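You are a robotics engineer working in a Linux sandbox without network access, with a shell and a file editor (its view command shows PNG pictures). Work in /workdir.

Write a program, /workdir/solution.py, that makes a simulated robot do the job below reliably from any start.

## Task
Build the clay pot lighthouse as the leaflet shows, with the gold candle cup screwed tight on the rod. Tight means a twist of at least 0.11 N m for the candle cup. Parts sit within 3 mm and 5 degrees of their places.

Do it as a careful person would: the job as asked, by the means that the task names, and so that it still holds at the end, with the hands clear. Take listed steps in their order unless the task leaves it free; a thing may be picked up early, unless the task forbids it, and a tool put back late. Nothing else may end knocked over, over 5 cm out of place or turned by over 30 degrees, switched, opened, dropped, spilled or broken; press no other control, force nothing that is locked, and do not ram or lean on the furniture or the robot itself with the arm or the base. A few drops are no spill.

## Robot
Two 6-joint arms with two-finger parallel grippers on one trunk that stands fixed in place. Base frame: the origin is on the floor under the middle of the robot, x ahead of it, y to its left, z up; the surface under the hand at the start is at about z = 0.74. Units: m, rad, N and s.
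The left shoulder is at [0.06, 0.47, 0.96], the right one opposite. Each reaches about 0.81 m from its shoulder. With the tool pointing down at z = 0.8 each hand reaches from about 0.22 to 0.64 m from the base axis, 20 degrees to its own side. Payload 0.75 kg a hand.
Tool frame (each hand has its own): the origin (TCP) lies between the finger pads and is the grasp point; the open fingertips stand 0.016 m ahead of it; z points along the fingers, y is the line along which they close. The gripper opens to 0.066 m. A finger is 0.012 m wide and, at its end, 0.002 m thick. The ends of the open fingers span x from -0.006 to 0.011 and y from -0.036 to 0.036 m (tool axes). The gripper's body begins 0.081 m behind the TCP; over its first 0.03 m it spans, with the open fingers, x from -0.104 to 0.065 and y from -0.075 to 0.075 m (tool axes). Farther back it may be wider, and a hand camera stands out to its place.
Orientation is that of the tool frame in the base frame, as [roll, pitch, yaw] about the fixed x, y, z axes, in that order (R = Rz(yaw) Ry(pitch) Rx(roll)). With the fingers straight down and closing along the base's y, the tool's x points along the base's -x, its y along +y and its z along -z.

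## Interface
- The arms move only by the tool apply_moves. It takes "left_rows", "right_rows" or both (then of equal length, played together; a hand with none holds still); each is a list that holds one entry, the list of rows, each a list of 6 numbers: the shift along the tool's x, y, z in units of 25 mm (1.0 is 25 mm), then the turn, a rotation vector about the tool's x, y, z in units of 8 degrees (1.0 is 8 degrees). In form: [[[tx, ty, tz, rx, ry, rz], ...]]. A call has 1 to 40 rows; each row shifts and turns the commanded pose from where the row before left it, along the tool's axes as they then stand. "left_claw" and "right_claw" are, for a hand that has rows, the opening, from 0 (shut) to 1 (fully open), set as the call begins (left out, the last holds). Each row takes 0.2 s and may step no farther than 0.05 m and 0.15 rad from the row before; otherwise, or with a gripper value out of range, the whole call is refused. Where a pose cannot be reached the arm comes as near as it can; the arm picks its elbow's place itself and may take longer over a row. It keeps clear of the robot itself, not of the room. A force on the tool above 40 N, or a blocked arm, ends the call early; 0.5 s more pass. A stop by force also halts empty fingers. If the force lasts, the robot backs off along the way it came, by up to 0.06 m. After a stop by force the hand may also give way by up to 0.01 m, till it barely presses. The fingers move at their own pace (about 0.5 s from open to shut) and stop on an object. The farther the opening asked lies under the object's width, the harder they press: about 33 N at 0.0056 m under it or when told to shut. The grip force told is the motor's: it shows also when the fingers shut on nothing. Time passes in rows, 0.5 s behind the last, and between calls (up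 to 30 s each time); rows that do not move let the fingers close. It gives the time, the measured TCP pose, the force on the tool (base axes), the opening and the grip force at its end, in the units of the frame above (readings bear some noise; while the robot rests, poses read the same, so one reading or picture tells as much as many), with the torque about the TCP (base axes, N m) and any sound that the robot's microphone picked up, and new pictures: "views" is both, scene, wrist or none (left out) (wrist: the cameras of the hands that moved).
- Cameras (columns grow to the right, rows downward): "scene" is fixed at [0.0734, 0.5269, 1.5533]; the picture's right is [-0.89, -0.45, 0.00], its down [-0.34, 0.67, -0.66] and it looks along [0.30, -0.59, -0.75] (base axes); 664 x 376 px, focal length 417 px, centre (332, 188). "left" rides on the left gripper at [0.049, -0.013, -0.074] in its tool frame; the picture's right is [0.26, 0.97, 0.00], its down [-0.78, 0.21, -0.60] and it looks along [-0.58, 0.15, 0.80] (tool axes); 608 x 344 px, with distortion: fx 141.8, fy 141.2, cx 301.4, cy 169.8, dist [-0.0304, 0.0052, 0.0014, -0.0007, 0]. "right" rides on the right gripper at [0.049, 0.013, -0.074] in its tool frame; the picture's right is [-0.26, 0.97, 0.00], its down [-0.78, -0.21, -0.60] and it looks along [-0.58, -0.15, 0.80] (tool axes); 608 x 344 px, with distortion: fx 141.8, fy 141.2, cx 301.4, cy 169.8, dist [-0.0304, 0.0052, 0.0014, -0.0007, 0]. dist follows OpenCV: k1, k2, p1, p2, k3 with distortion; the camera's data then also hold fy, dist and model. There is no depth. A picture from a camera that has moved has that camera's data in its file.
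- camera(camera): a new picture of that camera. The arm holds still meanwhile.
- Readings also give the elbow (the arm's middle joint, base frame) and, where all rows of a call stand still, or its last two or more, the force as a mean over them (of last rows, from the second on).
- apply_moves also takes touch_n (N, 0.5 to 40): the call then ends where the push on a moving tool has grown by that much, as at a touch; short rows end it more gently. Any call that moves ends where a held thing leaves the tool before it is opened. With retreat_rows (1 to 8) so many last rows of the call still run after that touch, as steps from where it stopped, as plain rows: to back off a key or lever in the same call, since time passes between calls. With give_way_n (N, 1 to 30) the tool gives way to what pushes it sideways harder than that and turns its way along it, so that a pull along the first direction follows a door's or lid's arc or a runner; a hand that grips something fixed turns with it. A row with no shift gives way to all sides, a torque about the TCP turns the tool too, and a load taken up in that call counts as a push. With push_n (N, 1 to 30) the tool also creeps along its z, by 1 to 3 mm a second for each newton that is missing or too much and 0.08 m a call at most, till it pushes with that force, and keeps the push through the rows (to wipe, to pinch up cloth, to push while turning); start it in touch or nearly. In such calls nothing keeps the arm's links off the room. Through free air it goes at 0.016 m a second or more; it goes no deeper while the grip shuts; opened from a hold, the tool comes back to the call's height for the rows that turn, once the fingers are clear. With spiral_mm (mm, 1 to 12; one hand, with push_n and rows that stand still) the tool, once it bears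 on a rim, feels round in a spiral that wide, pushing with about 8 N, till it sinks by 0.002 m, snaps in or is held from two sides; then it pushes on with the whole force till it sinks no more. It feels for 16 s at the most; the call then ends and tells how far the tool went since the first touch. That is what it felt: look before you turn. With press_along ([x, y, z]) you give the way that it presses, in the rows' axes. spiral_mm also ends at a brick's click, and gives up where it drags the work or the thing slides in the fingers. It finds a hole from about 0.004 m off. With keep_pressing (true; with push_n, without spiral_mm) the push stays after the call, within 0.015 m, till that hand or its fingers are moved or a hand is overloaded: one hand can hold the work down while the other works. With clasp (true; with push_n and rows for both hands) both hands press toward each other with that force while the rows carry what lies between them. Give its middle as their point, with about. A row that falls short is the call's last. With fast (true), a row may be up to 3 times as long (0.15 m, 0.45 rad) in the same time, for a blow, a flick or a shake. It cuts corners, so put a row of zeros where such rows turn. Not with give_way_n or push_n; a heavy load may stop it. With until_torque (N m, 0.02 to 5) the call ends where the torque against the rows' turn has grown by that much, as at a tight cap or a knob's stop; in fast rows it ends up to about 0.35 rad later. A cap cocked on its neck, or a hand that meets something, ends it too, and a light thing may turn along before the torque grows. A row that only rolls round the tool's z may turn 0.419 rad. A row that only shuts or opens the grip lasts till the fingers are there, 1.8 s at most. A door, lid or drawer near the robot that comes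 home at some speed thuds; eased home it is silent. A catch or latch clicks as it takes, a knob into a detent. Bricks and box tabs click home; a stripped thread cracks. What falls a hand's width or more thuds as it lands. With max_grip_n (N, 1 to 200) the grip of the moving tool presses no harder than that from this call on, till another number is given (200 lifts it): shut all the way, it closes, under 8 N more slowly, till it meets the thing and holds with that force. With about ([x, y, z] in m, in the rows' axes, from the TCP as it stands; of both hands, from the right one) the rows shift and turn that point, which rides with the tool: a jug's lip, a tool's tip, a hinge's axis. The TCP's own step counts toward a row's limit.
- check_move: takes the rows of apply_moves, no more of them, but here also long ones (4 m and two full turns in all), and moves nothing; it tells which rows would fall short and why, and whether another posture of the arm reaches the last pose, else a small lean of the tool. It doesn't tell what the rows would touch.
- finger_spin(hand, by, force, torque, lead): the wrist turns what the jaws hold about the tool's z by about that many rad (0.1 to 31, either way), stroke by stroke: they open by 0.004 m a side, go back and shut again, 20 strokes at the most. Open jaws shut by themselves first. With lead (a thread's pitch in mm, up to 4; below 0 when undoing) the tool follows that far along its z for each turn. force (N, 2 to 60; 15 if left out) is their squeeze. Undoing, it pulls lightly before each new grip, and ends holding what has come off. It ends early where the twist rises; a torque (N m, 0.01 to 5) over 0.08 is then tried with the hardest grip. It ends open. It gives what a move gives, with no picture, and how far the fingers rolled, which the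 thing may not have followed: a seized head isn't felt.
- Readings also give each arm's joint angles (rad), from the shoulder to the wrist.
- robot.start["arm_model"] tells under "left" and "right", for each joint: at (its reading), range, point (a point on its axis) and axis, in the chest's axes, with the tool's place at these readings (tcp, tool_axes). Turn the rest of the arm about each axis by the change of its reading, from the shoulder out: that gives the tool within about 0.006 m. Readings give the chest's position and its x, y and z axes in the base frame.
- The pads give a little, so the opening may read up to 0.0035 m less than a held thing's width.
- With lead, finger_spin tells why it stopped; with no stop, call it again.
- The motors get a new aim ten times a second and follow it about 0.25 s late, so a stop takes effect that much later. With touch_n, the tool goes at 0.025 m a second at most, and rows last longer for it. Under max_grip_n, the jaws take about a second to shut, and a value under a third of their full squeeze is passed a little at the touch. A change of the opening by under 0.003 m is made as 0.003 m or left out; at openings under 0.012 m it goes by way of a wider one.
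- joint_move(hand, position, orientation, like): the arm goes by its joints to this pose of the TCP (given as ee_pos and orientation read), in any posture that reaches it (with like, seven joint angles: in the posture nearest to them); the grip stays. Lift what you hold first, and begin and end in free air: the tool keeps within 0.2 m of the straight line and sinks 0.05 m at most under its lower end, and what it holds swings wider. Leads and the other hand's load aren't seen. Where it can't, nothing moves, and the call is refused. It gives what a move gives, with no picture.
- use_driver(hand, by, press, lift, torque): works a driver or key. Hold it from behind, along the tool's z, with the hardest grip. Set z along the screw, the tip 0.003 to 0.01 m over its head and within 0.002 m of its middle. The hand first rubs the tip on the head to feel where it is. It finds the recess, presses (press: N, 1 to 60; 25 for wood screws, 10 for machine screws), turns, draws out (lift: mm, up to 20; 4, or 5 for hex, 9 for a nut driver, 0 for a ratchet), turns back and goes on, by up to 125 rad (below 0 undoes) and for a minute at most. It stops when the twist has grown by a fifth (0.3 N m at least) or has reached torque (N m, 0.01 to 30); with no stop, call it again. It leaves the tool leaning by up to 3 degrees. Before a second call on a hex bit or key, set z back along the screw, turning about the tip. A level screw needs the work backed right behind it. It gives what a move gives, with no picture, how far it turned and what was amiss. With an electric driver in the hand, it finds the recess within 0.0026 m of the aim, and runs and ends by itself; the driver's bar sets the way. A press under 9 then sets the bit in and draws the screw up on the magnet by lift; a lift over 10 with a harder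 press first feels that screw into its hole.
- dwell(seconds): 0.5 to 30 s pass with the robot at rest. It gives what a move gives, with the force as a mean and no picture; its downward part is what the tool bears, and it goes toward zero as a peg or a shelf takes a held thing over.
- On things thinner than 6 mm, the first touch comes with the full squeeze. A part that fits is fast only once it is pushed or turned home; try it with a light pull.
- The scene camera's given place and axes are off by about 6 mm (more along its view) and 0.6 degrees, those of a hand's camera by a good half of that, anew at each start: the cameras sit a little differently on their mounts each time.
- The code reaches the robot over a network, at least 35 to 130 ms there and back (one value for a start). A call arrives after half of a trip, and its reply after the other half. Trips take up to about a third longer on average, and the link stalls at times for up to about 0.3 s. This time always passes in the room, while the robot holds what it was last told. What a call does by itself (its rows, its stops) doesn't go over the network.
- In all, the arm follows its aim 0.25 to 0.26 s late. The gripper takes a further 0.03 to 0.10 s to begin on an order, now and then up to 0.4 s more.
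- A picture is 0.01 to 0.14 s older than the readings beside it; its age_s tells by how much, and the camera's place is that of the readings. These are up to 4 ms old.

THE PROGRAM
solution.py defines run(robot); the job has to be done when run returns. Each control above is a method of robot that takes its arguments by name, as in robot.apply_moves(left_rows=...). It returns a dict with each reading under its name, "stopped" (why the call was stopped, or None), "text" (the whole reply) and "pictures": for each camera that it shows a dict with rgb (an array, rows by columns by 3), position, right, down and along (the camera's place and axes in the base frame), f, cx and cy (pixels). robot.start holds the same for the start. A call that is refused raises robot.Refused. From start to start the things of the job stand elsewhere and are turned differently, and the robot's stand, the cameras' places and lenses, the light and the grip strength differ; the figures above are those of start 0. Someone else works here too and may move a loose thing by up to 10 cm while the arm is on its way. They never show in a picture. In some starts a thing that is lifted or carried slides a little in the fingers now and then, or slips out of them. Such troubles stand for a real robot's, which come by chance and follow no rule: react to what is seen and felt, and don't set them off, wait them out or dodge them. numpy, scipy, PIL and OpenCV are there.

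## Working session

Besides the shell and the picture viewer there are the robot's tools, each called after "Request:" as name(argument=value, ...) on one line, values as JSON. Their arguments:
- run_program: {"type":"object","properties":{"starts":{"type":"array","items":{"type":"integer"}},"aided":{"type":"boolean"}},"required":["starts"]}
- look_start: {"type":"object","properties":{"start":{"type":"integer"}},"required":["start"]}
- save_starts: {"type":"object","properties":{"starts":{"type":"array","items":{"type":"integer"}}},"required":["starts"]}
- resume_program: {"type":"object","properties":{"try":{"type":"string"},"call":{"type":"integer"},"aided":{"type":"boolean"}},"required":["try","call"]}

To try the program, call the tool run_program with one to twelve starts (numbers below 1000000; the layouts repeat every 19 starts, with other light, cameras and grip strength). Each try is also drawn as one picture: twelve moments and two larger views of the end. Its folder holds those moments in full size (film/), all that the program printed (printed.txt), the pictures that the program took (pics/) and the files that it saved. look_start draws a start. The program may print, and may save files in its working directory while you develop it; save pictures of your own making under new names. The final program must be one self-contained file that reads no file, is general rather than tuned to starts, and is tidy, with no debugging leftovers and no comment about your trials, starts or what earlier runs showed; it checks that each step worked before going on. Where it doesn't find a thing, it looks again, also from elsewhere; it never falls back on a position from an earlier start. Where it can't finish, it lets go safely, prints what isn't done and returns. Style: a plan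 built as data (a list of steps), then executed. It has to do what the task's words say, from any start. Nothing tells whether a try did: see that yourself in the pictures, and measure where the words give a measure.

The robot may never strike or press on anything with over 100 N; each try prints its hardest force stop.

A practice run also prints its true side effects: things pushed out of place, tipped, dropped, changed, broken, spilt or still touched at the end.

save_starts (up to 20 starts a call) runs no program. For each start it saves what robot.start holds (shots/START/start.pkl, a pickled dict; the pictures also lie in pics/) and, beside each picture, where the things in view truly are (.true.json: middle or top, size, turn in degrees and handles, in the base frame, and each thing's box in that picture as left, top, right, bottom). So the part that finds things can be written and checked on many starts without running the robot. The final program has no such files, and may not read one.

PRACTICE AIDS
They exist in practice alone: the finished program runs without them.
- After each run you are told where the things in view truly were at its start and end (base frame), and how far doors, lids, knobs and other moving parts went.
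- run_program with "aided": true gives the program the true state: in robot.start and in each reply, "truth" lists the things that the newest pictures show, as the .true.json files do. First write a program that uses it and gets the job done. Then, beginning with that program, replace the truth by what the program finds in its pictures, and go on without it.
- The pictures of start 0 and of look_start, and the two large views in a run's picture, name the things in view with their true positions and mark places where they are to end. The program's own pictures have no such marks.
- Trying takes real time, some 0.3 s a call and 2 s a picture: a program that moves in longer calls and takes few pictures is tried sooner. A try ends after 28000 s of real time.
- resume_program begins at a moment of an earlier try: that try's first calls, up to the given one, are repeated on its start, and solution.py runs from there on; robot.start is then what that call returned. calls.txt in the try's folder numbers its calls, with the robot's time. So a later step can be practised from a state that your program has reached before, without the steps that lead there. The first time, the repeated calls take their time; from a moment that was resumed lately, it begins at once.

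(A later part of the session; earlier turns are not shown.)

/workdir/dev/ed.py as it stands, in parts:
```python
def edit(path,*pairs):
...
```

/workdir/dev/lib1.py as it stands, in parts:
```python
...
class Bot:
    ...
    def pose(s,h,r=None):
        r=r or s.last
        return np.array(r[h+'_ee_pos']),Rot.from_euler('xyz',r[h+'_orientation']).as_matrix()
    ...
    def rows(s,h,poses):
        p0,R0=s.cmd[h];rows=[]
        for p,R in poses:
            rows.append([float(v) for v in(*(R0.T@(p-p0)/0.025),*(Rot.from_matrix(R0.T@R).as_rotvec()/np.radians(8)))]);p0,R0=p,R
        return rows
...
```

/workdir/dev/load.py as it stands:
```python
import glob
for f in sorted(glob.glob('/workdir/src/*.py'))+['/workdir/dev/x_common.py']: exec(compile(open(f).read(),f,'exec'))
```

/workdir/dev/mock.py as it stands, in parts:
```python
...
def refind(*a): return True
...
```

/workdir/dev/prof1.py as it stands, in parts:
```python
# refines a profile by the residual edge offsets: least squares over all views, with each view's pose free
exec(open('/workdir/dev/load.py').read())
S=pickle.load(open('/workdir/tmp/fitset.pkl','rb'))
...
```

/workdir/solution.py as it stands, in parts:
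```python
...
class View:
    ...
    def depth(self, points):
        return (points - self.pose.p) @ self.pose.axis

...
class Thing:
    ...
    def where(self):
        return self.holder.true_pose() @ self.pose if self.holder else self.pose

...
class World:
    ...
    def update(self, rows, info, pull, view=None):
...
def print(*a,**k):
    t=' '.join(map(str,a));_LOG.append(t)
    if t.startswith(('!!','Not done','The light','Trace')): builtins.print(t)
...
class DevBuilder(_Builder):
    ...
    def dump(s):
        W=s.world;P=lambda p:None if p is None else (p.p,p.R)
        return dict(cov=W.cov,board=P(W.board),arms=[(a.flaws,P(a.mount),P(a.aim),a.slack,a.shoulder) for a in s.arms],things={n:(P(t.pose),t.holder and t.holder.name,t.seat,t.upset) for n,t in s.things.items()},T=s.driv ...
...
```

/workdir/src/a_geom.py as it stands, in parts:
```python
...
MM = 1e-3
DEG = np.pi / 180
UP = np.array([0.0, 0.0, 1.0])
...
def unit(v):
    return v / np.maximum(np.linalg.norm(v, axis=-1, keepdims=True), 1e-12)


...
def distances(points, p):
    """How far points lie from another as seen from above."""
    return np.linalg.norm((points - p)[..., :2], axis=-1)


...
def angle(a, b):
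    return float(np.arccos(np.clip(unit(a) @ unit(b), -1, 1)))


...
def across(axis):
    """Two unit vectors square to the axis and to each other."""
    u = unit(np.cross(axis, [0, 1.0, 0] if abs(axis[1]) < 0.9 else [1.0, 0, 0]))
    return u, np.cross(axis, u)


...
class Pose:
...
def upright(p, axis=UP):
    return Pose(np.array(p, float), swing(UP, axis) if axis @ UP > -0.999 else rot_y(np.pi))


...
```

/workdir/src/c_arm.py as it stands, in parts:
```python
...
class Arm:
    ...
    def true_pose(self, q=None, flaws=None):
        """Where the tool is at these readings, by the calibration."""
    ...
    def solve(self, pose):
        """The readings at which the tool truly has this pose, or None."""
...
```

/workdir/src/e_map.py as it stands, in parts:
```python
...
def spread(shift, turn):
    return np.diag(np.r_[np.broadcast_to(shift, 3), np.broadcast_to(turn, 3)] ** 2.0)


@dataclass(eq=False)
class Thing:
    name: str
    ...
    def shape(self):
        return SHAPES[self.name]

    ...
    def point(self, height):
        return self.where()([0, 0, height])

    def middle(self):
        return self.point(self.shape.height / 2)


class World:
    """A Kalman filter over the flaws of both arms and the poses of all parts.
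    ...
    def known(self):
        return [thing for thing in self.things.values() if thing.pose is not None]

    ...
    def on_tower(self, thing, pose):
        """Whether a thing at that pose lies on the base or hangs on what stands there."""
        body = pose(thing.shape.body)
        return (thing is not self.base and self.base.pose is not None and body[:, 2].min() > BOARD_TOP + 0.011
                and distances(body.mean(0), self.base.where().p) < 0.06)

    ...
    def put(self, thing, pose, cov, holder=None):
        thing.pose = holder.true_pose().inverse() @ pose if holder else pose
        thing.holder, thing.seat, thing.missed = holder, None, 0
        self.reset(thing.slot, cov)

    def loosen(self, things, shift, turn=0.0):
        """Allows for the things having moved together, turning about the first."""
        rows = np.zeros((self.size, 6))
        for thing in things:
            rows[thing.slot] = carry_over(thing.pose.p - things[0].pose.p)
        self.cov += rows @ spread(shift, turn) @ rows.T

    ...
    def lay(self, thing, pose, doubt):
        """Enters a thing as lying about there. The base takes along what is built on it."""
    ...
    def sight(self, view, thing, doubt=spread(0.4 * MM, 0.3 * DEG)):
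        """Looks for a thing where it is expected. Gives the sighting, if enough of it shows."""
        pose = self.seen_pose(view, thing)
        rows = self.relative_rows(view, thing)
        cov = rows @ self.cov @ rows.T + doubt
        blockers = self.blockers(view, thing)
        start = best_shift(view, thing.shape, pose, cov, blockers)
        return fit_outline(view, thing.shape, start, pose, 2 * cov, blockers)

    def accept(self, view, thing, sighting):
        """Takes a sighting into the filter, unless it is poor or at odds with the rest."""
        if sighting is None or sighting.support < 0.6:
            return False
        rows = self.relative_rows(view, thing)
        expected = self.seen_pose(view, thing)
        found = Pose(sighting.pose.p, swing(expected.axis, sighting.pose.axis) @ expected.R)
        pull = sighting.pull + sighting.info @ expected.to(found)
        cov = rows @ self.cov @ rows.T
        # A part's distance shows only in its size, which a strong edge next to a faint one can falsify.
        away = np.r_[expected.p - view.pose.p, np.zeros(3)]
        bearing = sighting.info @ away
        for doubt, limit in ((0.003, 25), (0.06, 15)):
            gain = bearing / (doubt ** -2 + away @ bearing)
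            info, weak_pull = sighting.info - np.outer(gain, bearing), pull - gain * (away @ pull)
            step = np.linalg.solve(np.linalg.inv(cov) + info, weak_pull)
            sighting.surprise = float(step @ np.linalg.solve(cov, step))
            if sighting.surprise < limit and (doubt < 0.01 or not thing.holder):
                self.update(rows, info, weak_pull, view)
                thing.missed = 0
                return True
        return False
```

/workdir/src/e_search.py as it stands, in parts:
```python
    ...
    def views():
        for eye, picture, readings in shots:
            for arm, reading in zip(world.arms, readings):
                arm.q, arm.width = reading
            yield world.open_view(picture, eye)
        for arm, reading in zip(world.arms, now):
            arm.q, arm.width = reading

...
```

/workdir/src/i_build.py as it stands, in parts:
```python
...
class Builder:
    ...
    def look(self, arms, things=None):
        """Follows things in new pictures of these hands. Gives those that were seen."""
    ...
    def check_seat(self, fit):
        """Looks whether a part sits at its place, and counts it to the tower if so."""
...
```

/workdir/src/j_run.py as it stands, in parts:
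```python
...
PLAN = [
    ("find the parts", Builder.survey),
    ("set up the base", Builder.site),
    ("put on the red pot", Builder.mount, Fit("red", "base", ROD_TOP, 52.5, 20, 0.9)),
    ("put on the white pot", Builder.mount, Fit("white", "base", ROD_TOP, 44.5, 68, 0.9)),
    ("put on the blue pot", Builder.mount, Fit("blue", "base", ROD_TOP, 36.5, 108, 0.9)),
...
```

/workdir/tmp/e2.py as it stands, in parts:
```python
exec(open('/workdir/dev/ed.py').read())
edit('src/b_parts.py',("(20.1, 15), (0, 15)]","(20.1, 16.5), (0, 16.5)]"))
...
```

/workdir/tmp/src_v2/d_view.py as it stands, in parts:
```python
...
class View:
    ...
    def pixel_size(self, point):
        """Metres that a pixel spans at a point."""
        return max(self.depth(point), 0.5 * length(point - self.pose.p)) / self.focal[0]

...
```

```bash
cd /workdir; export OMP_NUM_THREADS=1; cat > dev/events.py <<'E'
# events.py runs... : replays each run's own solution and stores the estimator's events in tmp/ev/<run>.pkl
import pickle,os,sys,numpy as np
class Done(BaseException): pass
os.makedirs('/workdir/tmp/ev',exist_ok=True)
for run in sys.argv[1:]:
    L=pickle.load(open(f'/workdir/runs/{run}/log.pkl','rb'));ns={};exec(compile(open(f'/workdir/runs/{run}/solution.py').read(),'sol','exec'),ns)
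    class R:
        class Refused(Exception): pass
        start=L[0][2];n=0
        def __getattr__(s,k):
            def f(**kw):
                R.n+=1
                if R.n>=len(L) or L[R.n][0]!=k: raise Done()
                return L[R.n][2]
            return f
    E=[];B=ns['DevBuilder'];made=[];depth=[1];init=B.__init__
    def init2(s,r): init(s,r);made.append(s)
    B.__init__=init2
    def wrap(owner,name,conv):
        real=owner[name] if isinstance(owner,dict) else getattr(owner,name)
        def f(*a,**k):
            top=depth[0]==0;n0=R.n
            if top: e=dict(op=name,caller=sys._getframe(1).f_code.co_name,args=conv(*a,**k))
            depth[0]+=1
            try: return real(*a,**k)
            finally:
                depth[0]-=1
                if top:
                    b=made[0];e.update(call=R.n,q=[(x.q,x.width) for x in b.arms],T=dict(b.driver.robot.T),pics={})
                    for i in range(n0+1,min(R.n+1,len(L))): e['pics'].update({n:{k:(np.asarray(x,'u1') if k=='rgb' else x) for k,x in p.items()} for n,p in (L[i][2].get('pictures') or {}).items()})
                    E.append(e)
        if isinstance(owner,dict): owner[name]=f
        else: setattr(owner,name,f)
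    W=ns['World']
    wrap(B,'look',lambda s,arms,things=None:([a.name for a in arms],things and [t.name for t in things]))
    wrap(B,'check_seat',lambda s,fit,*a:(fit.part,fit.seat,[getattr(x,'name',x) for x in a]))
    wrap(W,'put',lambda s,t,p,cov,holder=None:(t.name,cov,holder and holder.name))
    wrap(W,'loosen',lambda s,ts,sh,tu=0.:([t.name for t in ts],sh,tu))
    wrap(W,'lay',lambda s,t,p,d:(t.name,p.p-t.where().p,d))
    wrap(W,'forget',lambda s,t:(t.name,))
    wrap(ns,'refind',lambda w,v,t,*a:(v.arm.name,t.name,a))
    sv=B.survey
    def survey(s):
        n=R.n;depth[0]=1;sv(s);depth[0]=0
        if R.n>n:
            if E: raise Done()
            E.append(dict(op='state',state=pickle.loads(pickle.dumps(s.dump())),q=[(x.q,x.width) for x in s.arms],start={k:v for k,v in L[0][2].items() if k!='pictures'}))
    B.survey=survey
    os.makedirs('/tmp/rp',exist_ok=True);os.chdir('/tmp/rp');ns['Spy'].save=lambda s:None;ns['builtins']=type('x',(),{'print':staticmethod(lambda *a:None)})
    try: ns['run'](R())
    except Done: pass
    pickle.dump(E,open(f'/workdir/tmp/ev/{run}.pkl','wb'));print(run,len(E),R.n,len(L),flush=True)
E
(time python3 dev/events.py 023_start2 023_start3 022_start2 022_start3) > tmp/o1.txt 2>&1 & (python3 dev/events.py 023_start4 023_start7 022_start4 022_start7) > tmp/o2.txt 2>&1; wait; cat tmp/o1.txt tmp/o2.txt
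```

```text
023_start2 189 779 780
023_start3 108 384 385
Traceback (most recent call last):
  File "/workdir/dev/events.py", line 40, in <module>
    wrap(W,'forget',lambda s,t:(t.name,))
    ~~~~^^^^^^^^^^^^^^^^^^^^^^^^^^^^^^^^^
  File "/workdir/dev/events.py", line 20, in wrap
    real=owner[name] if isinstance(owner,dict) else getattr(owner,name)
                                                    ~~~~~~~^^^^^^^^^^^^
AttributeError: type object 'World' has no attribute 'forget'

real	1m45.834s
user	1m30.384s
sys	0m0.821s
023_start4 165 719 732
023_start7 147 623 624
Traceback (most recent call last):
  File "/workdir/dev/events.py", line 40, in <module>
    wrap(W,'forget',lambda s,t:(t.name,))
    ~~~~^^^^^^^^^^^^^^^^^^^^^^^^^^^^^^^^^
  File "/workdir/dev/events.py", line 20, in wrap
    real=owner[name] if isinstance(owner,dict) else getattr(owner,name)
                                                    ~~~~~~~^^^^^^^^^^^^
AttributeError: type object 'World' has no attribute 'forget'
```

```bash
cd /workdir; export OMP_NUM_THREADS=1; sed -i "s/    wrap(W,'forget'/    hasattr(W,'forget') and wrap(W,'forget'/" dev/events.py
cat > dev/shadow.py <<'E'
# shadow.py run,run.. [patch] : runs src's estimator over stored events
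exec(open('/workdir/dev/load.py').read())
import sys
exec(sys.argv[2] if len(sys.argv)>2 else '')
VERB=len(sys.argv)>3
f=lambda v:'['+' '.join('%.1f'%x for x in v)+']'
errs={};rej=Counter();tot=Counter();seats=[]
_acc=World.accept
def acc(s,v,t,g):
    ok=_acc(s,v,t,g);tot[t.name]+=1;rej[t.name]+=not ok
    if VERB and g: NOTES.append(f"{v.arm.name[0]}:{t.name[:3]}{'+' if ok else '-'}{g.support:.2f}")
    return ok
World.accept=acc
for run in sys.argv[1].split(','):
    E=pickle.load(open(f'/workdir/tmp/ev/{run}.pkl','rb'));st=E[0]['state'];start=dict(E[0]['start']);pic=dict(position=[0,0,0],right=[1,0,0],down=[0,1,0],along=[0,0,1])
    start['pictures']={'left':pic,'right':pic};b=Builder(type('R',(),{'start':start})());W=b.world;P=lambda p:None if p is None else Pose(*p);W.cov=st['cov'];W.board=P(st['board'])
    for a,(fl,m,*_),(q,w) in zip(b.arms,st['arms'],E[0]['q']): a.flaws,a.mount,a.q=fl,P(m),q;W.postures[a.name]=q
    for n,(p,h,bu,u) in st['things'].items(): W.things[n].pose=P(p)
    A={a.name:a for a in b.arms};TH=W.things;FITS={(s[2].part,s[2].seat):s[2] for s in PLAN if len(s)>2};last=None;out=[]
    b.watch=lambda *a:None
    for e in E[1:]:
        for a,(q,w) in zip(b.arms,e['q']): a.q,a.width=q,w
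        b.driver.pictures=lambda arms:e['pics'];x=e['args'];T=e['T'];NOTES=[]
        def err(t): return ((t.middle()-W.base.middle())-(np.array(T[t.name]['centre'])-T['base']['centre']))*1e3
        try:
            if e['op']=='look':
                b.look([A[n] for n in x[0]],x[1] and [TH[n] for n in x[1] if TH[n].pose])
                for t in W.known():
                    if t.holder and len(x[0])==2 and distances(t.middle(),W.base.pose.p)<.008 and t is not W.base:
                        errs.setdefault(t.name,[]).append(err(t))
                        if VERB: print(e['call'],t.name,f(err(t)),' '.join(NOTES))
            elif e['op']=='check_seat':
                fit=min((v for k,v in FITS.items() if k[0]==x[0]),key=lambda v:abs(v.seat-x[1]));t=TH[x[0]]
                side=max(b.arms,key=lambda a:distances(a.true_pose().p,W.base.pose.p))
                try: b.check_seat(fit,*([side] if b.check_seat.__code__.co_argcount>2 else []));r=''
                except Halt as h: r='HALT '+str(h)[-12:]
                if t.pose is None: W.put(t,upright(W.base.point(fit.seat*MM)),spread(2*MM,2*DEG))
                seats.append(err(t));out.append(f"{t.name[:3]}{f(err(t))}{angle(t.pose.axis,UP)/DEG:.0f}{r}")
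                if VERB: print(e['call'],'SEAT',out[-1],' '.join(NOTES))
            elif e['op']=='put': W.put(TH[x[0]],TH[x[0]].where(),x[1],A.get(x[2]));last=x[2] or last
            elif e['op']=='loosen': W.loosen([TH[n] for n in x[0]],*x[1:])
            elif e['op']=='lay': W.lay(TH[x[0]],upright(TH[x[0]].where().p+x[1]),x[2])
            elif e['op']=='forget': TH[x[0]].holder=None;TH[x[0]].upset=True;TH[x[0]].pose=upright(np.array(T[x[0]]['centre'])-UP*TH[x[0]].shape.height/2)
            elif e['op']=='refind': refind(W,b.views[x[0]],TH[x[1]],*x[2]) if not W.on_tower(TH[x[1]],TH[x[1]].where()) else 0
        except Halt as h: out.append(f'({h})')
    print(run,' '.join(out),flush=True)
for n,v in errs.items():
    v=np.array(v);l=np.linalg.norm(v[:,:2],axis=1);print('%-7s n%3d lateral rms %.2f max %.1f  z %.1f±%.1f'%(n,len(v),np.sqrt((l**2).mean()),l.max(),v[:,2].mean(),v[:,2].std()),end=' |\n')
v=np.vstack(list(errs.values()));s=np.array(seats);print('ALL held rms %.3f  seats rms %.3f z %.2f'%(np.sqrt((v[:,:2]**2).sum(1).mean()),np.sqrt((s[:,:2]**2).sum(1).mean()),np.sqrt((s[:,2]**2).mean())),'rejected',' '.join(f'{n[:3]}{rej[n]}/{tot[n]}' for n in tot))
E
cat > dev/sh2.sh <<'E'
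#!/bin/bash
# sh2.sh patch : shadow on two halves in parallel
cd /workdir; export OMP_NUM_THREADS=1
python3 dev/shadow.py ${A:-023_start2,023_start3,022_start7,022_start2} "$1" > tmp/o1.txt 2>&1 & python3 dev/shadow.py ${B:-023_start4,023_start7,022_start3,022_start4} "$1" > tmp/o2.txt 2>&1; wait; cat tmp/o1.txt tmp/o2.txt | grep "${G:-.}"
E
chmod +x dev/sh2.sh
python3 dev/events.py 022_start2 022_start3 > tmp/o1.txt 2>&1 & python3 dev/events.py 022_start4 022_start7 > tmp/o2.txt 2>&1; wait; cat tmp/o1.txt tmp/o2.txt; time dev/sh2.sh ""
```

```text
022_start2 111 433 434
022_start3 217 748 749
022_start4 153 494 495
022_start7 35 186 187
023_start2 red[0.5 0.2 0.4]1 whi[-0.3 -0.1 0.4]0 blu[0.1 0.7 0.7]0 sau[0.8 0.6 0.8]0 cup[-0.3 0.4 1.3]0 cup[0.4 0.1 1.1]0 can[-0.3 0.1 0.3]0 tub[-0.7 1.0 1.3]0 roo[-0.1 2.5 -1.4]1 roo[-1.6 4.6 -0.5]5HALT at its place
023_start3 red[0.3 1.7 0.0]0 whi[-0.6 0.1 1.4]2 blu[0.8 -0.1 0.3]1 sau[-0.2 -0.8 0.9]0 cup[2.8 -1.0 -0.8]10HALT at its place cup[3.3 -1.6 -1.6]9HALT at its place
022_start7 red[0.2 0.8 -0.6]0
022_start2 red[1.3 -0.1 0.9]1 whi[-0.1 -0.2 0.6]0 blu[0.4 0.1 0.5]1 sau[1.0 0.4 0.6]0 cup[-0.3 0.4 0.8]0
red     n 24 lateral rms 1.01 max 1.8  z 0.8±0.5 |
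white   n 17 lateral rms 0.80 max 2.1  z 0.7±0.5 |
blue    n 16 lateral rms 0.71 max 1.4  z 0.6±0.4 |
saucer  n 16 lateral rms 0.93 max 1.3  z 0.5±0.3 |
cup     n 24 lateral rms 0.85 max 1.3  z 0.4±0.7 |
candle  n  5 lateral rms 0.89 max 1.7  z 0.3±0.2 |
tube    n  4 lateral rms 0.62 max 0.9  z 0.3±0.1 |
roof    n 11 lateral rms 2.08 max 3.4  z 0.3±0.4 |
ALL held rms 1.045  seats rms 1.712 z 0.88 rejected red6/468 bas4/463 tub9/151 cup14/210 sau23/332 blu6/350 whi7/383 can0/37 roo5/98
023_start4 red[0.4 0.7 0.5]0 whi[-0.6 0.5 0.7]0 blu[0.0 1.3 0.4]1 sau[-0.4 1.3 0.7]0 cup[-0.2 0.1 0.9]1 cup[0.3 1.1 1.3]1 can[-0.1 0.6 0.5]0 tub[-0.6 0.0 1.5]2 roo[-2.4 2.9 -0.2]5HALT at its place
023_start7 red[0.2 0.9 -0.8]0 whi[0.3 0.3 0.3]0 blu[0.8 0.1 -0.1]0 sau[0.6 -0.1 0.3]0 cup[-0.3 1.0 0.8]1 cup[2.2 2.4 -3.3]8HALT at its place
022_start3 red[0.8 1.7 -0.2]0 whi[0.0 -0.3 0.6]1 blu[1.0 -0.1 0.1]1 sau[0.6 0.1 0.9]0 cup[3.2 -1.6 -1.0]9HALT at its place cup[0.7 0.6 1.4]2 cup[0.1 0.9 1.1]1 can[0.2 -0.9 0.6]1 can[-0.0 -0.0 0.9]1 can[0.7 -0.1 1.2]1
022_start4 red[-0.1 0.0 0.6]1 whi[0.8 0.2 0.5]1 blu[0.4 -0.7 0.6]1 sau[0.5 -0.3 0.8]0 cup[-1.0 -0.6 0.7]1 cup[-1.6 0.7 1.9]2 cup[-1.2 -0.0 1.2]1 cup[-0.6 0.1 1.2]0
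red     n 22 lateral rms 1.47 max 2.7  z 1.1±0.4 |
white   n 21 lateral rms 1.08 max 2.3  z 0.2±0.5 |
blue    n 23 lateral rms 1.35 max 2.8  z 0.5±0.5 |
saucer  n 21 lateral rms 0.97 max 1.6  z 0.6±0.5 |
cup     n 27 lateral rms 0.75 max 1.5  z 0.3±0.5 |
candle  n 43 lateral rms 1.26 max 2.7  z 1.5±0.8 |
tube    n  6 lateral rms 1.12 max 1.6  z 0.8±0.2 |
roof    n  3 lateral rms 1.13 max 1.7  z 0.3±0.4 |
ALL held rms 1.172  seats rms 1.393 z 1.04 rejected red4/759 bas7/751 tub2/149 blu11/640 cup42/515 whi3/694 sau32/633 can6/162 roo8/92
real	1m36.196s
user	2m20.098s
sys	0m1.452s
```

```bash
cd /workdir; export OMP_NUM_THREADS=1; cp -r src tmp/src_v3; cat dev/ed.py; cat > tmp/e3.py <<'E'
exec(open('/workdir/dev/ed.py').read())
edit('/workdir/src/e_map.py',
(('        cov = rows @ self.cov @ rows.T\n        # A part\'s distance','        return False\n'),'''        cov = rows @ self.cov @ rows.T
        info, away = sighting.info, thing.middle() - view.pose.p
        # Edges are seen a little off, the same way each time. That falsifies a part's tilt, most of all when it
        # is seen along its axis, and its distance, which shows only in its size.
        for turn in across(expected.axis):
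            pivot = np.linalg.solve(info[:3, :3] + np.eye(3) / (10 * MM) ** 2, -info[:3, 3:] @ turn)
            info, pull = weaken(info, pull, np.r_[pivot, turn] * (T0 + T1 * (unit(away) @ expected.axis) ** 6) * DEG)
        for side in across(unit(away)):
            info, pull = weaken(info, pull, np.r_[side, 0, 0, 0] * L0 * view.pixel_size(thing.middle()))
        for doubt, limit in ((D0, 25), (0.06, 15))[:1 if thing.holder else 2]:
            info, pull = weaken(info, pull, np.r_[away, 0, 0, 0] * doubt)
            step = np.linalg.solve(np.linalg.inv(cov) + info, pull)
            if step @ np.linalg.solve(cov, step) < limit:
                self.update(rows, info, pull, view)
                thing.missed = 0
                return True
'''),
('@dataclass(eq=False)\nclass Thing','''T0, T1, L0, D0 = 1.5, 6, 0, 0.003


def weaken(info, pull, error):
    """What is left of a measurement that may be off by any share of that error."""
    bearing = info @ error
    gain = bearing / (1 + error @ bearing)
    return info - np.outer(gain, bearing), pull - gain * (error @ pull)


@dataclass(eq=False)
class Thing'''))
edit('/workdir/src/j_run.py',('203.4','205.7'))
E
python3 tmp/e3.py; tail -32 src/e_map.py; dev/sh2.sh ""
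```

```text
def edit(path,*pairs):
    s=open(path).read()
    for a,b in pairs:
        if isinstance(a,tuple):
            i=s.index(a[0]);j=s.index(a[1],i) if a[1] else len(s);s=s[:i]+b+s[j:]
        else:
            assert s.count(a)==1,(path,a,s.count(a));s=s.replace(a,b)
    open(path,'w').write(s)
        pose = self.seen_pose(view, thing)
        rows = self.relative_rows(view, thing)
        cov = rows @ self.cov @ rows.T + doubt
        blockers = self.blockers(view, thing)
        start = best_shift(view, thing.shape, pose, cov, blockers)
        return fit_outline(view, thing.shape, start, pose, 2 * cov, blockers)

    def accept(self, view, thing, sighting):
        """Takes a sighting into the filter, unless it is poor or at odds with the rest."""
        if sighting is None or sighting.support < 0.6:
            return False
        rows = self.relative_rows(view, thing)
        expected = self.seen_pose(view, thing)
        found = Pose(sighting.pose.p, swing(expected.axis, sighting.pose.axis) @ expected.R)
        pull = sighting.pull + sighting.info @ expected.to(found)
        cov = rows @ self.cov @ rows.T
        info, away = sighting.info, thing.middle() - view.pose.p
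        # Edges are seen a little off, the same way each time. That falsifies a part's tilt, most of all when it
        # is seen along its axis, and its distance, which shows only in its size.
        for turn in across(expected.axis):
            pivot = np.linalg.solve(info[:3, :3] + np.eye(3) / (10 * MM) ** 2, -info[:3, 3:] @ turn)
            info, pull = weaken(info, pull, np.r_[pivot, turn] * (T0 + T1 * (unit(away) @ expected.axis) ** 6) * DEG)
        for side in across(unit(away)):
            info, pull = weaken(info, pull, np.r_[side, 0, 0, 0] * L0 * view.pixel_size(thing.middle()))
        for doubt, limit in ((D0, 25), (0.06, 15))[:1 if thing.holder else 2]:
            info, pull = weaken(info, pull, np.r_[away, 0, 0, 0] * doubt)
            step = np.linalg.solve(np.linalg.inv(cov) + info, pull)
            if step @ np.linalg.solve(cov, step) < limit:
                self.update(rows, info, pull, view)
                thing.missed = 0
                return True
        return False
023_start2 red[0.3 -0.0 0.3]0 whi[-0.2 -0.0 0.5]0 blu[0.2 0.7 0.5]0 sau[0.5 0.5 0.9]0 cup[-0.2 0.2 1.1]0 cup[0.6 -0.4 1.1]0 can[-0.4 -0.5 0.1]0 tub[-0.6 0.3 1.1]1 roo[-1.5 2.6 0.6]6HALT at its place roo[0.3 0.4 -0.8]1
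023_start3 red[0.1 1.4 0.2]1 whi[0.1 -0.6 1.0]0 blu[0.9 -0.2 0.2]0 sau[-0.1 -1.3 1.2]0 cup[1.2 0.1 0.9]0 cup[0.7 0.6 0.8]1
022_start7 red[0.2 0.7 -0.3]0
022_start2 red[0.5 0.6 0.3]1 whi[-0.0 -0.1 0.6]0 blu[0.6 0.1 0.4]0 sau[1.0 0.3 0.5]0 cup[-0.2 0.1 0.7]0
red     n 24 lateral rms 1.21 max 2.3  z 0.9±0.4 |
white   n 17 lateral rms 0.80 max 2.1  z 0.5±0.4 |
blue    n 16 lateral rms 0.64 max 1.2  z 0.6±0.3 |
saucer  n 16 lateral rms 1.09 max 1.6  z 0.5±0.4 |
cup     n 24 lateral rms 1.24 max 3.7  z -0.2±1.0 |
candle  n  5 lateral rms 1.13 max 1.6  z -0.5±0.5 |
tube    n  4 lateral rms 0.37 max 0.4  z 0.1±0.1 |
roof    n 11 lateral rms 0.68 max 1.1  z 0.5±0.4 |
ALL held rms 1.016  seats rms 0.991 z 0.72 rejected red5/468 bas4/462 tub1/149 cup9/206 sau21/331 blu7/351 whi2/381 roo4/97 can0/37
023_start4 red[0.3 1.4 0.7]1 whi[-0.6 0.6 0.7]0 blu[-0.2 1.6 0.6]0 sau[-0.8 1.5 1.1]0 cup[-0.2 0.3 1.1]0 cup[0.2 1.1 1.4]1 can[-0.4 0.4 0.6]0 tub[-0.0 0.1 1.5]1 roo[-0.4 0.9 -0.2]1
023_start7 red[0.5 -1.1 0.5]0 whi[0.3 0.2 0.6]0 blu[0.9 0.1 0.1]0 sau[0.6 -0.2 0.6]0 cup[0.1 0.6 0.5]0 cup[0.6 0.8 0.2]1
022_start3 red[0.6 1.4 -0.0]1 whi[0.1 -0.3 0.8]0 blu[1.0 0.0 0.1]0 sau[0.8 -0.3 1.0]0 cup[1.0 0.2 1.2]1 cup[0.8 0.4 0.7]1 cup[0.4 0.1 1.1]0 can[0.6 -1.0 0.8]1 can[0.6 -0.8 1.4]0 can[0.7 1.2 1.1]1
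022_start4 red[-0.2 -0.5 1.2]1 whi[0.8 0.2 0.7]0 blu[0.5 -0.2 0.5]0 sau[0.5 0.2 1.0]0 cup[-0.5 -0.7 0.7]0 cup[-0.8 0.3 1.6]1 cup[-0.5 -0.5 1.1]1 cup[0.1 -0.2 1.1]0
red     n 22 lateral rms 1.77 max 3.3  z 1.3±0.5 |
white   n 21 lateral rms 1.08 max 2.4  z 0.3±0.4 |
blue    n 23 lateral rms 1.18 max 2.1  z 0.5±0.3 |
saucer  n 21 lateral rms 1.06 max 1.9  z 0.7±0.4 |
cup     n 27 lateral rms 0.92 max 1.6  z 0.3±0.5 |
candle  n 43 lateral rms 1.01 max 1.7  z 1.7±0.8 |
tube    n  6 lateral rms 1.43 max 2.7  z 0.8±0.4 |
roof    n  3 lateral rms 1.29 max 1.3  z 0.5±0.1 |
ALL held rms 1.185  seats rms 0.935 z 0.91 rejected red4/759 bas3/751 tub2/149 blu6/635 cup24/512 whi3/694 sau36/635 can3/160 roo5/92
```

```bash
cd /workdir; export OMP_NUM_THREADS=1; python3 dev/shadow.py 023_start2,023_start3 "" v | grep "^[0-9]* \(cup\|SEAT roo\|roof\)" | cut -c1-200; for p in "T0,T1=1,3" "L0=.25" "D0=.01"; do echo "== $p"; G="ALL\|red \|cup \|roof \|HALT" dev/sh2.sh "$p" | cut -c1-150; done
```

```text
257 cup [0.1 -0.2 -2.9] l:cup+0.82 l:sau+0.80 l:roo+0.87 l:blu+1.00 l:whi+0.92 l:bas+0.91 l:red+0.77 r:blu+0.97 r:sau+0.95 r:whi+1.00 r:bas+0.91 r:red+1.00 r:cup+0.65 r:tub+0.96
293 cup [0.6 0.7 0.7] r:cup+0.98 r:sau+0.85 r:blu+1.00 r:whi+0.91 r:bas+0.99 r:red+0.88 r:tub+1.00 l:blu+0.98 l:sau+0.82 l:whi+0.98 l:bas+0.92 l:cup+1.00 l:red+0.98
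296 cup [0.5 0.8 0.9] r:cup+0.98 r:sau+0.92 r:blu+1.00 r:whi+0.96 r:bas+0.94 r:red+0.84 l:blu+1.00 l:sau+0.85 l:whi+1.00 l:cup+0.82 l:bas+0.92 l:red+1.00
304 cup [0.7 0.5 0.8] r:cup+1.00 r:sau+0.94 r:blu+1.00 r:whi+0.94 r:bas+0.91 r:red+0.77 l:blu+0.98 l:sau+0.77 l:whi+1.00 l:cup+1.00 l:bas+0.90 l:red+0.97
311 cup [1.2 0.9 0.1] r:cup+1.00 r:sau+0.92 r:blu+1.00 r:whi+0.94 r:bas+0.90 r:red+0.82 l:blu+0.97 l:sau+0.78 l:whi+1.00 l:cup+0.95 l:bas+0.91 l:red+0.98
323 cup [0.3 0.6 0.9] r:cup+0.98 r:sau+0.97 r:blu+1.00 r:whi+0.98 r:bas+0.91 r:red+0.86 l:blu+0.97 l:sau+0.77 l:whi+0.98 l:bas+0.94 l:red+0.98
704 roof [-0.1 0.5 -0.3] r:roo+1.00 r:tub+0.84 r:sau+0.90 r:blu+1.00 r:whi+0.97 r:bas+0.97 r:red+0.86 l:tub+0.92 l:sau+0.94 l:blu+1.00 l:whi+0.96 l:roo+0.68 l:bas+0.93 l:red+0.96
706 roof [-0.4 0.8 0.4] r:roo+0.97 r:tub+0.82 r:sau+0.85 r:blu+1.00 r:whi+0.93 r:bas+0.97 r:red+0.89 l:tub+0.88 l:sau+0.94 l:blu+1.00 l:roo+0.65 l:whi+0.98 l:bas+0.92 l:red+1.00
709 roof [0.0 0.3 0.4] r:roo+0.96 r:tub+0.94 r:sau+0.85 r:blu+1.00 r:whi+0.93 r:bas+0.96 r:red+0.92 l:tub+0.82 l:sau+0.94 l:blu+1.00 l:roo+0.78 l:whi+0.93 l:bas+0.91 l:red+1.00
715 roof [-0.6 0.3 1.0] r:roo+0.95 r:tub+0.88 r:sau+0.88 r:blu+1.00 r:whi+0.94 r:bas+0.98 r:red+0.92 l:tub+0.89 l:sau+0.94 l:roo+0.78 l:blu+1.00 l:whi+0.96 l:bas+0.87 l:red+1.00
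718 roof [-0.0 0.4 0.1] r:roo+0.96 r:tub+0.94 r:sau+0.80 r:blu+1.00 r:whi+0.94 r:bas+0.96 r:red+0.92 l:tub+0.90 l:sau+0.94 l:blu+1.00 l:roo+0.78 l:whi+0.98 l:bas+0.88 l:red+1.00
723 roof [0.5 0.5 0.1] r:roo+0.94 r:tub+0.97 r:sau+0.82 r:blu+1.00 r:whi+0.97 r:bas+0.96 r:red+0.89 l:tub+0.85 l:sau+0.96 l:roo+0.89 l:blu+1.00 l:whi+0.98 l:bas+0.88 l:red+1.00
732 SEAT roo[-1.5 2.6 0.6]6HALT at its place l:tub+0.96 l:sau+0.98 l:roo+0.91 l:blu+1.00 l:whi+1.00 l:bas+0.95 l:red+1.00 r:roo+0.98 r:tub+0.64 r:sau-0.76 r:blu+1.00 r:whi+0.93 r:bas+0.91 r:red+0.91
756 roof [-0.8 -0.3 0.8] r:roo+0.98 r:can+0.91 r:tub+0.92 r:sau+0.91 r:blu+1.00 r:whi+0.97 r:bas+1.00 r:red+0.92 l:tub+0.91 l:sau+1.00 l:blu+1.00 l:whi+0.98 l:roo+0.65 l:bas+0.92 l:red+1.00
758 roof [-0.7 -0.4 0.7] r:roo+1.00 r:tub+0.95 r:sau+0.91 r:blu+1.00 r:whi+0.91 r:bas+1.00 r:red+0.92 l:tub+0.91 l:sau+0.98 l:blu+1.00 l:roo+0.67 l:whi+0.98 l:bas+0.94 l:red+1.00
761 roof [-1.0 -0.4 0.6] r:roo+0.99 r:tub+0.90 r:sau+0.94 r:blu+1.00 r:whi+0.97 r:bas+0.99 r:red+0.90 l:tub+0.87 l:sau+0.92 l:blu+0.98 l:roo+0.82 l:whi+0.98 l:bas+0.97 l:red+1.00
763 roof [-0.2 -0.3 1.1] r:roo+0.98 r:tub+0.93 r:sau+0.92 r:blu+1.00 r:whi+0.92 r:bas+0.99 r:red+0.85 l:tub+0.96 l:sau+0.94 l:blu+1.00 l:roo+0.88 l:whi+1.00 l:bas+0.86 l:red+1.00
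767 roof [-0.1 -0.4 0.4] r:roo+1.00 r:tub+0.93 r:sau+0.94 r:blu+1.00 r:whi+0.93 r:bas+0.98 r:red+0.95 l:tub+0.88 l:sau+0.92 l:roo+0.73 l:blu+0.96 l:whi+0.90 l:bas+0.93 l:red+0.98
775 SEAT roo[0.3 0.4 -0.8]1 l:tub+0.92 l:sau+0.98 l:roo+1.00 l:blu+0.98 l:whi+0.98 l:bas+0.94 l:red+1.00 r:roo+0.92 r:tub+1.00 r:sau+0.93 r:blu+1.00 r:whi+0.91 r:bas+1.00 r:red+0.92
239 cup [0.4 -0.2 0.5] l:cup+0.83 l:sau+0.75 l:blu+0.96 l:tub+0.98 l:roo+0.85 l:whi+0.97 l:bas+0.85 l:red+0.84 r:blu+1.00 r:sau+0.94 r:whi+0.98 r:bas+0.86 r:cup+1.00 r:red+1.00 r:tub+1.00 r:roo+0.95
241 cup [0.3 -1.1 0.2] l:cup+0.93 l:sau+0.76 l:blu+1.00 l:whi+0.94 l:bas+0.86 l:red+0.85 r:blu+0.98 r:sau+0.92 r:whi+1.00 r:bas+0.88 r:cup+0.92 r:red+1.00
244 cup [0.7 -0.3 -0.1] l:cup+0.92 l:sau+0.95 l:blu+1.00 l:whi+0.89 l:bas+0.84 l:red+0.84 r:blu+1.00 r:sau+0.86 r:whi+0.98 r:cup+0.94 r:bas+0.92 r:red+1.00
253 cup [0.5 -0.8 -0.2] l:cup+0.92 l:sau+0.94 l:blu+1.00 l:whi+0.95 l:bas+0.82 l:red+0.85 r:blu+1.00 r:sau+0.94 r:whi+0.98 r:cup+1.00 r:bas+0.84 r:red+0.96
259 cup [-0.1 -0.4 -0.3] l:cup+0.93 l:sau+0.92 l:blu+1.00 l:whi+0.90 l:bas+0.81 l:red+0.85 r:blu+1.00 r:sau+0.92 r:whi+0.98 r:cup+1.00 r:bas+0.86 r:red+1.00
267 cup [0.7 0.5 -0.5] l:cup+0.93 l:sau+0.77 l:blu+1.00 l:whi+1.00 l:bas+0.85 l:red+0.88 r:blu+1.00 r:sau+0.91 r:whi+0.98 r:bas+0.87 r:red+1.00
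313 cup [0.3 1.5 0.3] l:cup+0.97 l:sau+0.81 l:blu+1.00 l:tub+1.00 l:whi+0.95 l:bas+0.84 l:red+0.85 r:blu+1.00 r:sau+0.83 r:whi+0.98 r:bas+0.91 r:cup+0.81 r:red+1.00 r:tub+0.96 r:roo+1.00
315 cup [0.1 0.6 1.0] l:cup+0.97 l:sau+0.86 l:blu+1.00 l:whi+0.95 l:bas+0.86 l:red+0.85 r:blu+1.00 r:sau+0.92 r:whi+0.98 r:bas+0.99 r:cup+1.00 r:red+1.00
318 cup [0.6 1.1 -0.6] l:cup+0.97 l:sau+0.93 l:blu+1.00 l:whi+0.97 l:bas+0.87 l:red+0.85 r:blu+1.00 r:sau+0.91 r:whi+0.98 r:bas+0.95 r:cup+0.67 r:red+1.00
324 cup [0.2 0.8 -1.1] l:cup+0.97 l:sau+0.92 l:blu+1.00 l:whi+0.95 l:bas+0.87 l:red+0.85 r:blu+1.00 r:sau+0.81 r:whi+0.98 r:bas+0.92 r:cup+0.94 r:red+1.00
330 cup [0.3 0.8 -1.1] l:cup+0.99 l:sau+0.94 l:blu+1.00 l:whi+1.00 l:bas+0.83 l:red+0.87 r:blu+1.00 r:sau+0.85 r:whi+1.00 r:bas+0.99 r:cup+1.00 r:red+1.00
333 cup [3.6 -0.5 -3.0] l:cup-0.85 l:cup+0.76 l:sau+0.91 l:blu+1.00 l:whi+0.95 l:bas+0.83 l:red+0.85 r:blu+1.00 r:sau+0.86 r:whi+0.98 r:bas+0.97 r:red+1.00
== T0,T1=1,3
red     n 24 lateral rms 1.22 max 2.4  z 0.9±0.4 |
cup     n 24 lateral rms 1.00 max 1.5  z 0.1±0.6 |
roof    n 11 lateral rms 0.81 max 1.2  z 0.4±0.4 |
ALL held rms 0.976  seats rms 0.874 z 0.72 rejected red6/468 bas5/462 tub2/148 cup9/209 sau21/333 blu6/349 whi4/381 can0/37 roo3/96
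red     n 22 lateral rms 1.73 max 3.1  z 1.3±0.5 |
cup     n 27 lateral rms 0.93 max 1.6  z 0.3±0.5 |
roof    n  3 lateral rms 1.40 max 1.5  z 0.6±0.1 |
ALL held rms 1.183  seats rms 0.917 z 0.91 rejected red4/759 bas2/751 tub1/148 blu6/635 cup27/510 whi3/694 sau30/631 can3/160 roo4/92
== L0=.25
red     n 24 lateral rms 1.23 max 2.6  z 1.1±0.4 |
cup     n 24 lateral rms 1.23 max 1.8  z 0.0±0.5 |
roof    n 11 lateral rms 0.79 max 1.3  z 0.0±0.3 |
ALL held rms 1.049  seats rms 0.883 z 0.71 rejected red6/468 bas3/462 tub1/150 cup5/204 sau4/323 blu5/350 whi3/381 can0/35 roo3/96
red     n 22 lateral rms 1.54 max 2.7  z 1.7±0.5 |
cup     n 27 lateral rms 1.17 max 1.7  z 0.3±0.5 |
roof    n  3 lateral rms 1.14 max 1.8  z 0.1±0.3 |
ALL held rms 1.274  seats rms 0.979 z 0.86 rejected red2/757 bas1/750 tub1/148 blu5/636 cup27/507 whi1/693 sau3/612 can1/159 roo2/90
== D0=.01
023_start2 red[0.4 -0.1 0.2]0 whi[-0.2 0.0 0.5]0 blu[0.2 0.6 0.6]0 sau[0.7 0.4 0.9]0 cup[-0.1 0.2 1.2]0 cup[0.7 -0.5 1.0]0 can[-0.4 -0.4 0.1]0 tub[-0.
red     n 24 lateral rms 1.21 max 2.2  z 0.7±0.4 |
cup     n 24 lateral rms 1.26 max 3.9  z -0.1±1.1 |
roof    n 11 lateral rms 0.60 max 0.8  z 0.5±0.4 |
ALL held rms 0.973  seats rms 0.948 z 0.74 rejected red5/468 bas5/462 tub2/150 cup7/203 sau18/330 blu7/351 whi3/381 can0/37 roo3/96
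red     n 22 lateral rms 1.91 max 3.4  z 1.2±0.5 |
cup     n 27 lateral rms 0.96 max 1.7  z 0.4±0.5 |
roof    n  3 lateral rms 1.17 max 1.5  z -0.4±1.1 |
ALL held rms 1.149  seats rms 0.837 z 0.87 rejected red2/757 bas2/751 tub1/148 blu6/635 cup32/514 whi2/693 sau24/627 can2/159 roo4/91
```

```bash
cd /workdir; export OMP_NUM_THREADS=1; c() { echo "SHAPES['cup']=Shape('yellow',[(0,0),(12,0),(12,13),($1,13),($1,23.3),($2,23.3),($2,16.5),(0,16.5)],plain=$3)"; }; python3 dev/t_tilt.py cup "" "$(c 21.45 20.1 '(2,5)')" "$(c 21.45 20.1 '(2,)')" "$(c 21.6 19.8 '(2,)')" "$(c 21.6 19.8 '(2,5)')"  "$(c 21.6 19.5 '(2,6)')" | cut -c1-150 > tmp/o1.txt & 
s() { echo "SHAPES['saucer']=Shape('dark',[(3.5,0),($1,0),($1,$3),($2,$3),($2,3),(3.5,3),(3.5,0)],plain=$4)"; }; python3 dev/t_tilt.py saucer "" "$(s 29.9 28 11.7 '(0,3)')" "$(s 29.9 28 11.7 '(0,)')" "$(s 30 27.5 12 '(0,)')" "$(s 30 27.5 12 '(0,4)')" | cut -c1-150 > tmp/o2.txt; wait; cat tmp/o1.txt tmp/o2.txt
```

```text
-- 
cup       0- 25 n 16 tilt 7.4 q90 12.0 max 14.9 | claimed 1.5 | z 5.2 q90 7.3 max 8.8| sup 0.90 det 0.61
cup      25- 60 n 73 tilt 1.8 q90 7.1 max 14.4 | claimed 0.9 | z 2.4 q90 5.4 max 9.5| sup 0.89 det 0.70
cup      60-180 n 32 tilt 1.1 q90 2.6 max 7.6 | claimed 0.8 | z 1.7 q90 3.2 max 4.4| sup 0.94 det 0.73
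-- SHAPES['cup']=Shape('yellow',[(0,0),(12,0),(12,13),(21.45,13),(21.45,23.3),(20.1,23.3),(20.1,16.5),(
cup       0- 25 n 16 tilt 7.3 q90 11.5 max 16.4 | claimed 1.2 | z 5.3 q90 8.0 max 8.5| sup 0.88 det 0.56
cup      25- 60 n 73 tilt 1.2 q90 5.6 max 17.0 | claimed 0.8 | z 1.9 q90 5.5 max 13.1| sup 0.89 det 0.66
cup      60-180 n 32 tilt 1.1 q90 2.6 max 7.6 | claimed 0.8 | z 1.7 q90 3.2 max 4.4| sup 0.94 det 0.74
-- SHAPES['cup']=Shape('yellow',[(0,0),(12,0),(12,13),(21.45,13),(21.45,23.3),(20.1,23.3),(20.1,16.5),(
cup       0- 25 n 16 tilt 4.0 q90 13.7 max 17.2 | claimed 1.0 | z 3.4 q90 6.3 max 8.1| sup 0.85 det 0.49
cup      25- 60 n 73 tilt 1.2 q90 2.9 max 12.7 | claimed 0.7 | z 1.9 q90 5.0 max 6.8| sup 0.89 det 0.59
cup      60-180 n 32 tilt 1.2 q90 2.8 max 7.6 | claimed 0.8 | z 1.9 q90 3.6 max 6.1| sup 0.95 det 0.72
-- SHAPES['cup']=Shape('yellow',[(0,0),(12,0),(12,13),(21.6,13),(21.6,23.3),(19.8,23.3),(19.8,16.5),(0,
cup       0- 25 n 16 tilt 4.0 q90 11.4 max 14.5 | claimed 1.1 | z 2.9 q90 6.4 max 7.0| sup 0.85 det 0.50
cup      25- 60 n 73 tilt 1.7 q90 3.1 max 13.3 | claimed 0.7 | z 2.5 q90 5.1 max 6.9| sup 0.88 det 0.58
cup      60-180 n 32 tilt 1.0 q90 2.5 max 7.6 | claimed 0.8 | z 1.8 q90 3.7 max 4.6| sup 0.95 det 0.72
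-- SHAPES['cup']=Shape('yellow',[(0,0),(12,0),(12,13),(21.6,13),(21.6,23.3),(19.8,23.3),(19.8,16.5),(0,
cup       0- 25 n 16 tilt 6.8 q90 12.4 max 13.4 | claimed 1.2 | z 5.3 q90 6.9 max 7.3| sup 0.88 det 0.56
cup      25- 60 n 72 tilt 1.3 q90 3.6 max 16.9 | claimed 0.7 | z 1.8 q90 5.2 max 12.6| sup 0.89 det 0.68
cup      60-180 n 32 tilt 1.0 q90 2.5 max 7.6 | claimed 0.8 | z 1.6 q90 3.4 max 4.1| sup 0.94 det 0.73
-- SHAPES['cup']=Shape('yellow',[(0,0),(12,0),(12,13),(21.6,13),(21.6,23.3),(19.5,23.3),(19.5,16.5),(0,
cup       0- 25 n 16 tilt 6.5 q90 13.4 max 15.4 | claimed 1.3 | z 4.9 q90 7.4 max 8.9| sup 0.88 det 0.52
cup      25- 60 n 72 tilt 2.4 q90 4.5 max 14.5 | claimed 0.8 | z 2.9 q90 6.4 max 11.3| sup 0.90 det 0.57
cup      60-180 n 32 tilt 1.2 q90 3.3 max 7.6 | claimed 0.8 | z 1.8 q90 4.1 max 11.8| sup 0.94 det 0.70
-- 
saucer    0- 25 n 39 tilt 6.3 q90 9.1 max 11.6 | claimed 1.2 | z 4.9 q90 8.8 max 11.1| sup 0.88 det 0.61
saucer   25- 60 n 82 tilt 1.0 q90 5.2 max 11.2 | claimed 0.7 | z 1.8 q90 6.5 max 13.2| sup 0.91 det 0.66
saucer   60-180 n 52 tilt 0.7 q90 1.5 max 2.9 | claimed 0.5 | z 1.5 q90 4.0 max 9.7| sup 0.94 det 0.63
-- SHAPES['saucer']=Shape('dark',[(3.5,0),(29.9,0),(29.9,11.7),(28,11.7),(28,3),(3.5,3),(3.5,0)],plain=
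saucer    0- 25 n 39 tilt 6.4 q90 9.9 max 12.0 | claimed 1.2 | z 5.0 q90 9.3 max 11.7| sup 0.88 det 0.52
saucer   25- 60 n 82 tilt 1.3 q90 4.7 max 10.3 | claimed 0.6 | z 2.3 q90 5.0 max 13.9| sup 0.92 det 0.60
saucer   60-180 n 52 tilt 0.7 q90 1.5 max 2.9 | claimed 0.5 | z 1.5 q90 4.0 max 9.7| sup 0.94 det 0.63
-- SHAPES['saucer']=Shape('dark',[(3.5,0),(29.9,0),(29.9,11.7),(28,11.7),(28,3),(3.5,3),(3.5,0)],plain=
saucer    0- 25 n 39 tilt 3.9 q90 8.4 max 11.0 | claimed 1.0 | z 3.8 q90 7.6 max 10.4| sup 0.87 det 0.43
saucer   25- 60 n 82 tilt 0.9 q90 3.2 max 9.2 | claimed 0.6 | z 1.7 q90 4.5 max 10.9| sup 0.90 det 0.49
saucer   60-180 n 52 tilt 0.6 q90 1.6 max 4.0 | claimed 0.4 | z 1.7 q90 5.2 max 17.9| sup 0.94 det 0.63
-- SHAPES['saucer']=Shape('dark',[(3.5,0),(30,0),(30,12),(27.5,12),(27.5,3),(3.5,3),(3.5,0)],plain=(0,)
saucer    0- 25 n 39 tilt 3.9 q90 7.8 max 11.0 | claimed 1.0 | z 4.0 q90 7.4 max 8.2| sup 0.87 det 0.45
saucer   25- 60 n 82 tilt 0.9 q90 4.9 max 9.9 | claimed 0.6 | z 1.8 q90 5.4 max 10.4| sup 0.91 det 0.50
saucer   60-180 n 52 tilt 0.7 q90 1.6 max 3.9 | claimed 0.4 | z 1.7 q90 5.2 max 16.8| sup 0.95 det 0.63
-- SHAPES['saucer']=Shape('dark',[(3.5,0),(30,0),(30,12),(27.5,12),(27.5,3),(3.5,3),(3.5,0)],plain=(0,4
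saucer    0- 25 n 39 tilt 3.3 q90 8.2 max 9.9 | claimed 1.1 | z 2.8 q90 6.8 max 8.2| sup 0.88 det 0.48
saucer   25- 60 n 82 tilt 1.2 q90 5.3 max 9.8 | claimed 0.6 | z 1.9 q90 5.2 max 10.3| sup 0.91 det 0.53
saucer   60-180 n 52 tilt 0.7 q90 1.7 max 3.9 | claimed 0.4 | z 1.7 q90 5.2 max 16.8| sup 0.95 det 0.64
```

```bash
cd /workdir; export OMP_NUM_THREADS=1; P="SHAPES['cup']=Shape('yellow',[(0,0),(12,0),(12,13),(21.45,13),(21.45,23.3),(20.1,23.3),(20.1,16.5),(0,16.5)],plain=(2,));SHAPES['saucer']=Shape('dark',[(3.5,0),(29.9,0),(29.9,11.7),(28,11.7),(28,3),(3.5,3),(3.5,0)],plain=(0,))"; for p in "T0,T1,L0,D0=1.2,4,.1,.006" "T0,T1,L0,D0=1.2,4,.1,.006;$P"; do echo "== $p" | cut -c1-50; G="ALL\|rms\|HALT" dev/sh2.sh "$p" | cut -c1-250; done
```

```text
== T0,T1,L0,D0=1.2,4,.1,.006
red     n 24 lateral rms 1.23 max 2.3  z 0.9±0.4 |
white   n 17 lateral rms 0.84 max 2.1  z 0.6±0.4 |
blue    n 16 lateral rms 0.70 max 1.3  z 0.6±0.3 |
saucer  n 16 lateral rms 1.04 max 1.5  z 0.5±0.4 |
cup     n 24 lateral rms 1.05 max 1.6  z 0.2±0.5 |
candle  n  5 lateral rms 0.68 max 1.2  z 0.1±0.2 |
tube    n  4 lateral rms 0.35 max 0.5  z 0.2±0.2 |
roof    n 11 lateral rms 0.78 max 1.2  z 0.3±0.4 |
ALL held rms 0.966  seats rms 0.853 z 0.71 rejected red8/468 bas5/462 tub3/150 cup9/205 sau12/326 blu5/352 whi1/381 roo4/97 can1/36
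red     n 22 lateral rms 1.83 max 3.5  z 1.3±0.5 |
white   n 21 lateral rms 1.04 max 2.2  z 0.4±0.4 |
blue    n 23 lateral rms 1.30 max 2.2  z 0.5±0.3 |
saucer  n 21 lateral rms 1.08 max 1.9  z 0.7±0.4 |
cup     n 27 lateral rms 1.00 max 1.6  z 0.3±0.5 |
candle  n 43 lateral rms 0.87 max 1.4  z 1.4±0.7 |
tube    n  6 lateral rms 1.30 max 1.7  z 0.5±0.2 |
roof    n  3 lateral rms 1.18 max 1.3  z 0.3±0.1 |
ALL held rms 1.186  seats rms 0.879 z 0.89 rejected red2/757 bas1/751 tub1/148 blu6/634 cup29/509 whi2/693 sau12/617 can2/159 roo4/92
== T0,T1,L0,D0=1.2,4,.1,.006;SHAPES['cup']=Shape('
red     n 24 lateral rms 1.25 max 2.4  z 0.8±0.4 |
white   n 17 lateral rms 0.86 max 2.2  z 0.6±0.4 |
blue    n 16 lateral rms 0.70 max 1.2  z 0.6±0.4 |
saucer  n 16 lateral rms 1.07 max 1.5  z 0.6±0.3 |
cup     n 24 lateral rms 1.08 max 1.6  z 0.2±0.6 |
candle  n  5 lateral rms 1.30 max 1.9  z -0.6±0.4 |
tube    n  4 lateral rms 0.37 max 0.5  z 0.1±0.1 |
roof    n 11 lateral rms 0.69 max 1.0  z 0.2±0.3 |
ALL held rms 1.006  seats rms 0.810 z 0.72 rejected red5/467 bas2/462 tub1/149 cup4/203 sau10/324 blu5/352 whi3/381 roo4/97 can2/37
red     n 22 lateral rms 1.71 max 3.2  z 1.3±0.5 |
white   n 21 lateral rms 1.06 max 2.3  z 0.3±0.4 |
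blue    n 23 lateral rms 1.29 max 2.1  z 0.4±0.3 |
saucer  n 21 lateral rms 1.09 max 1.8  z 0.7±0.4 |
cup     n 27 lateral rms 1.01 max 1.6  z 0.3±0.5 |
candle  n 43 lateral rms 0.82 max 1.4  z 1.4±0.8 |
tube    n  6 lateral rms 1.26 max 1.7  z 1.1±0.2 |
roof    n  3 lateral rms 0.92 max 1.1  z -0.5±1.1 |
ALL held rms 1.151  seats rms 0.852 z 0.86 rejected red3/758 bas2/751 tub1/148 blu4/637 cup27/508 whi1/693 sau14/615 can2/159 roo4/91
```

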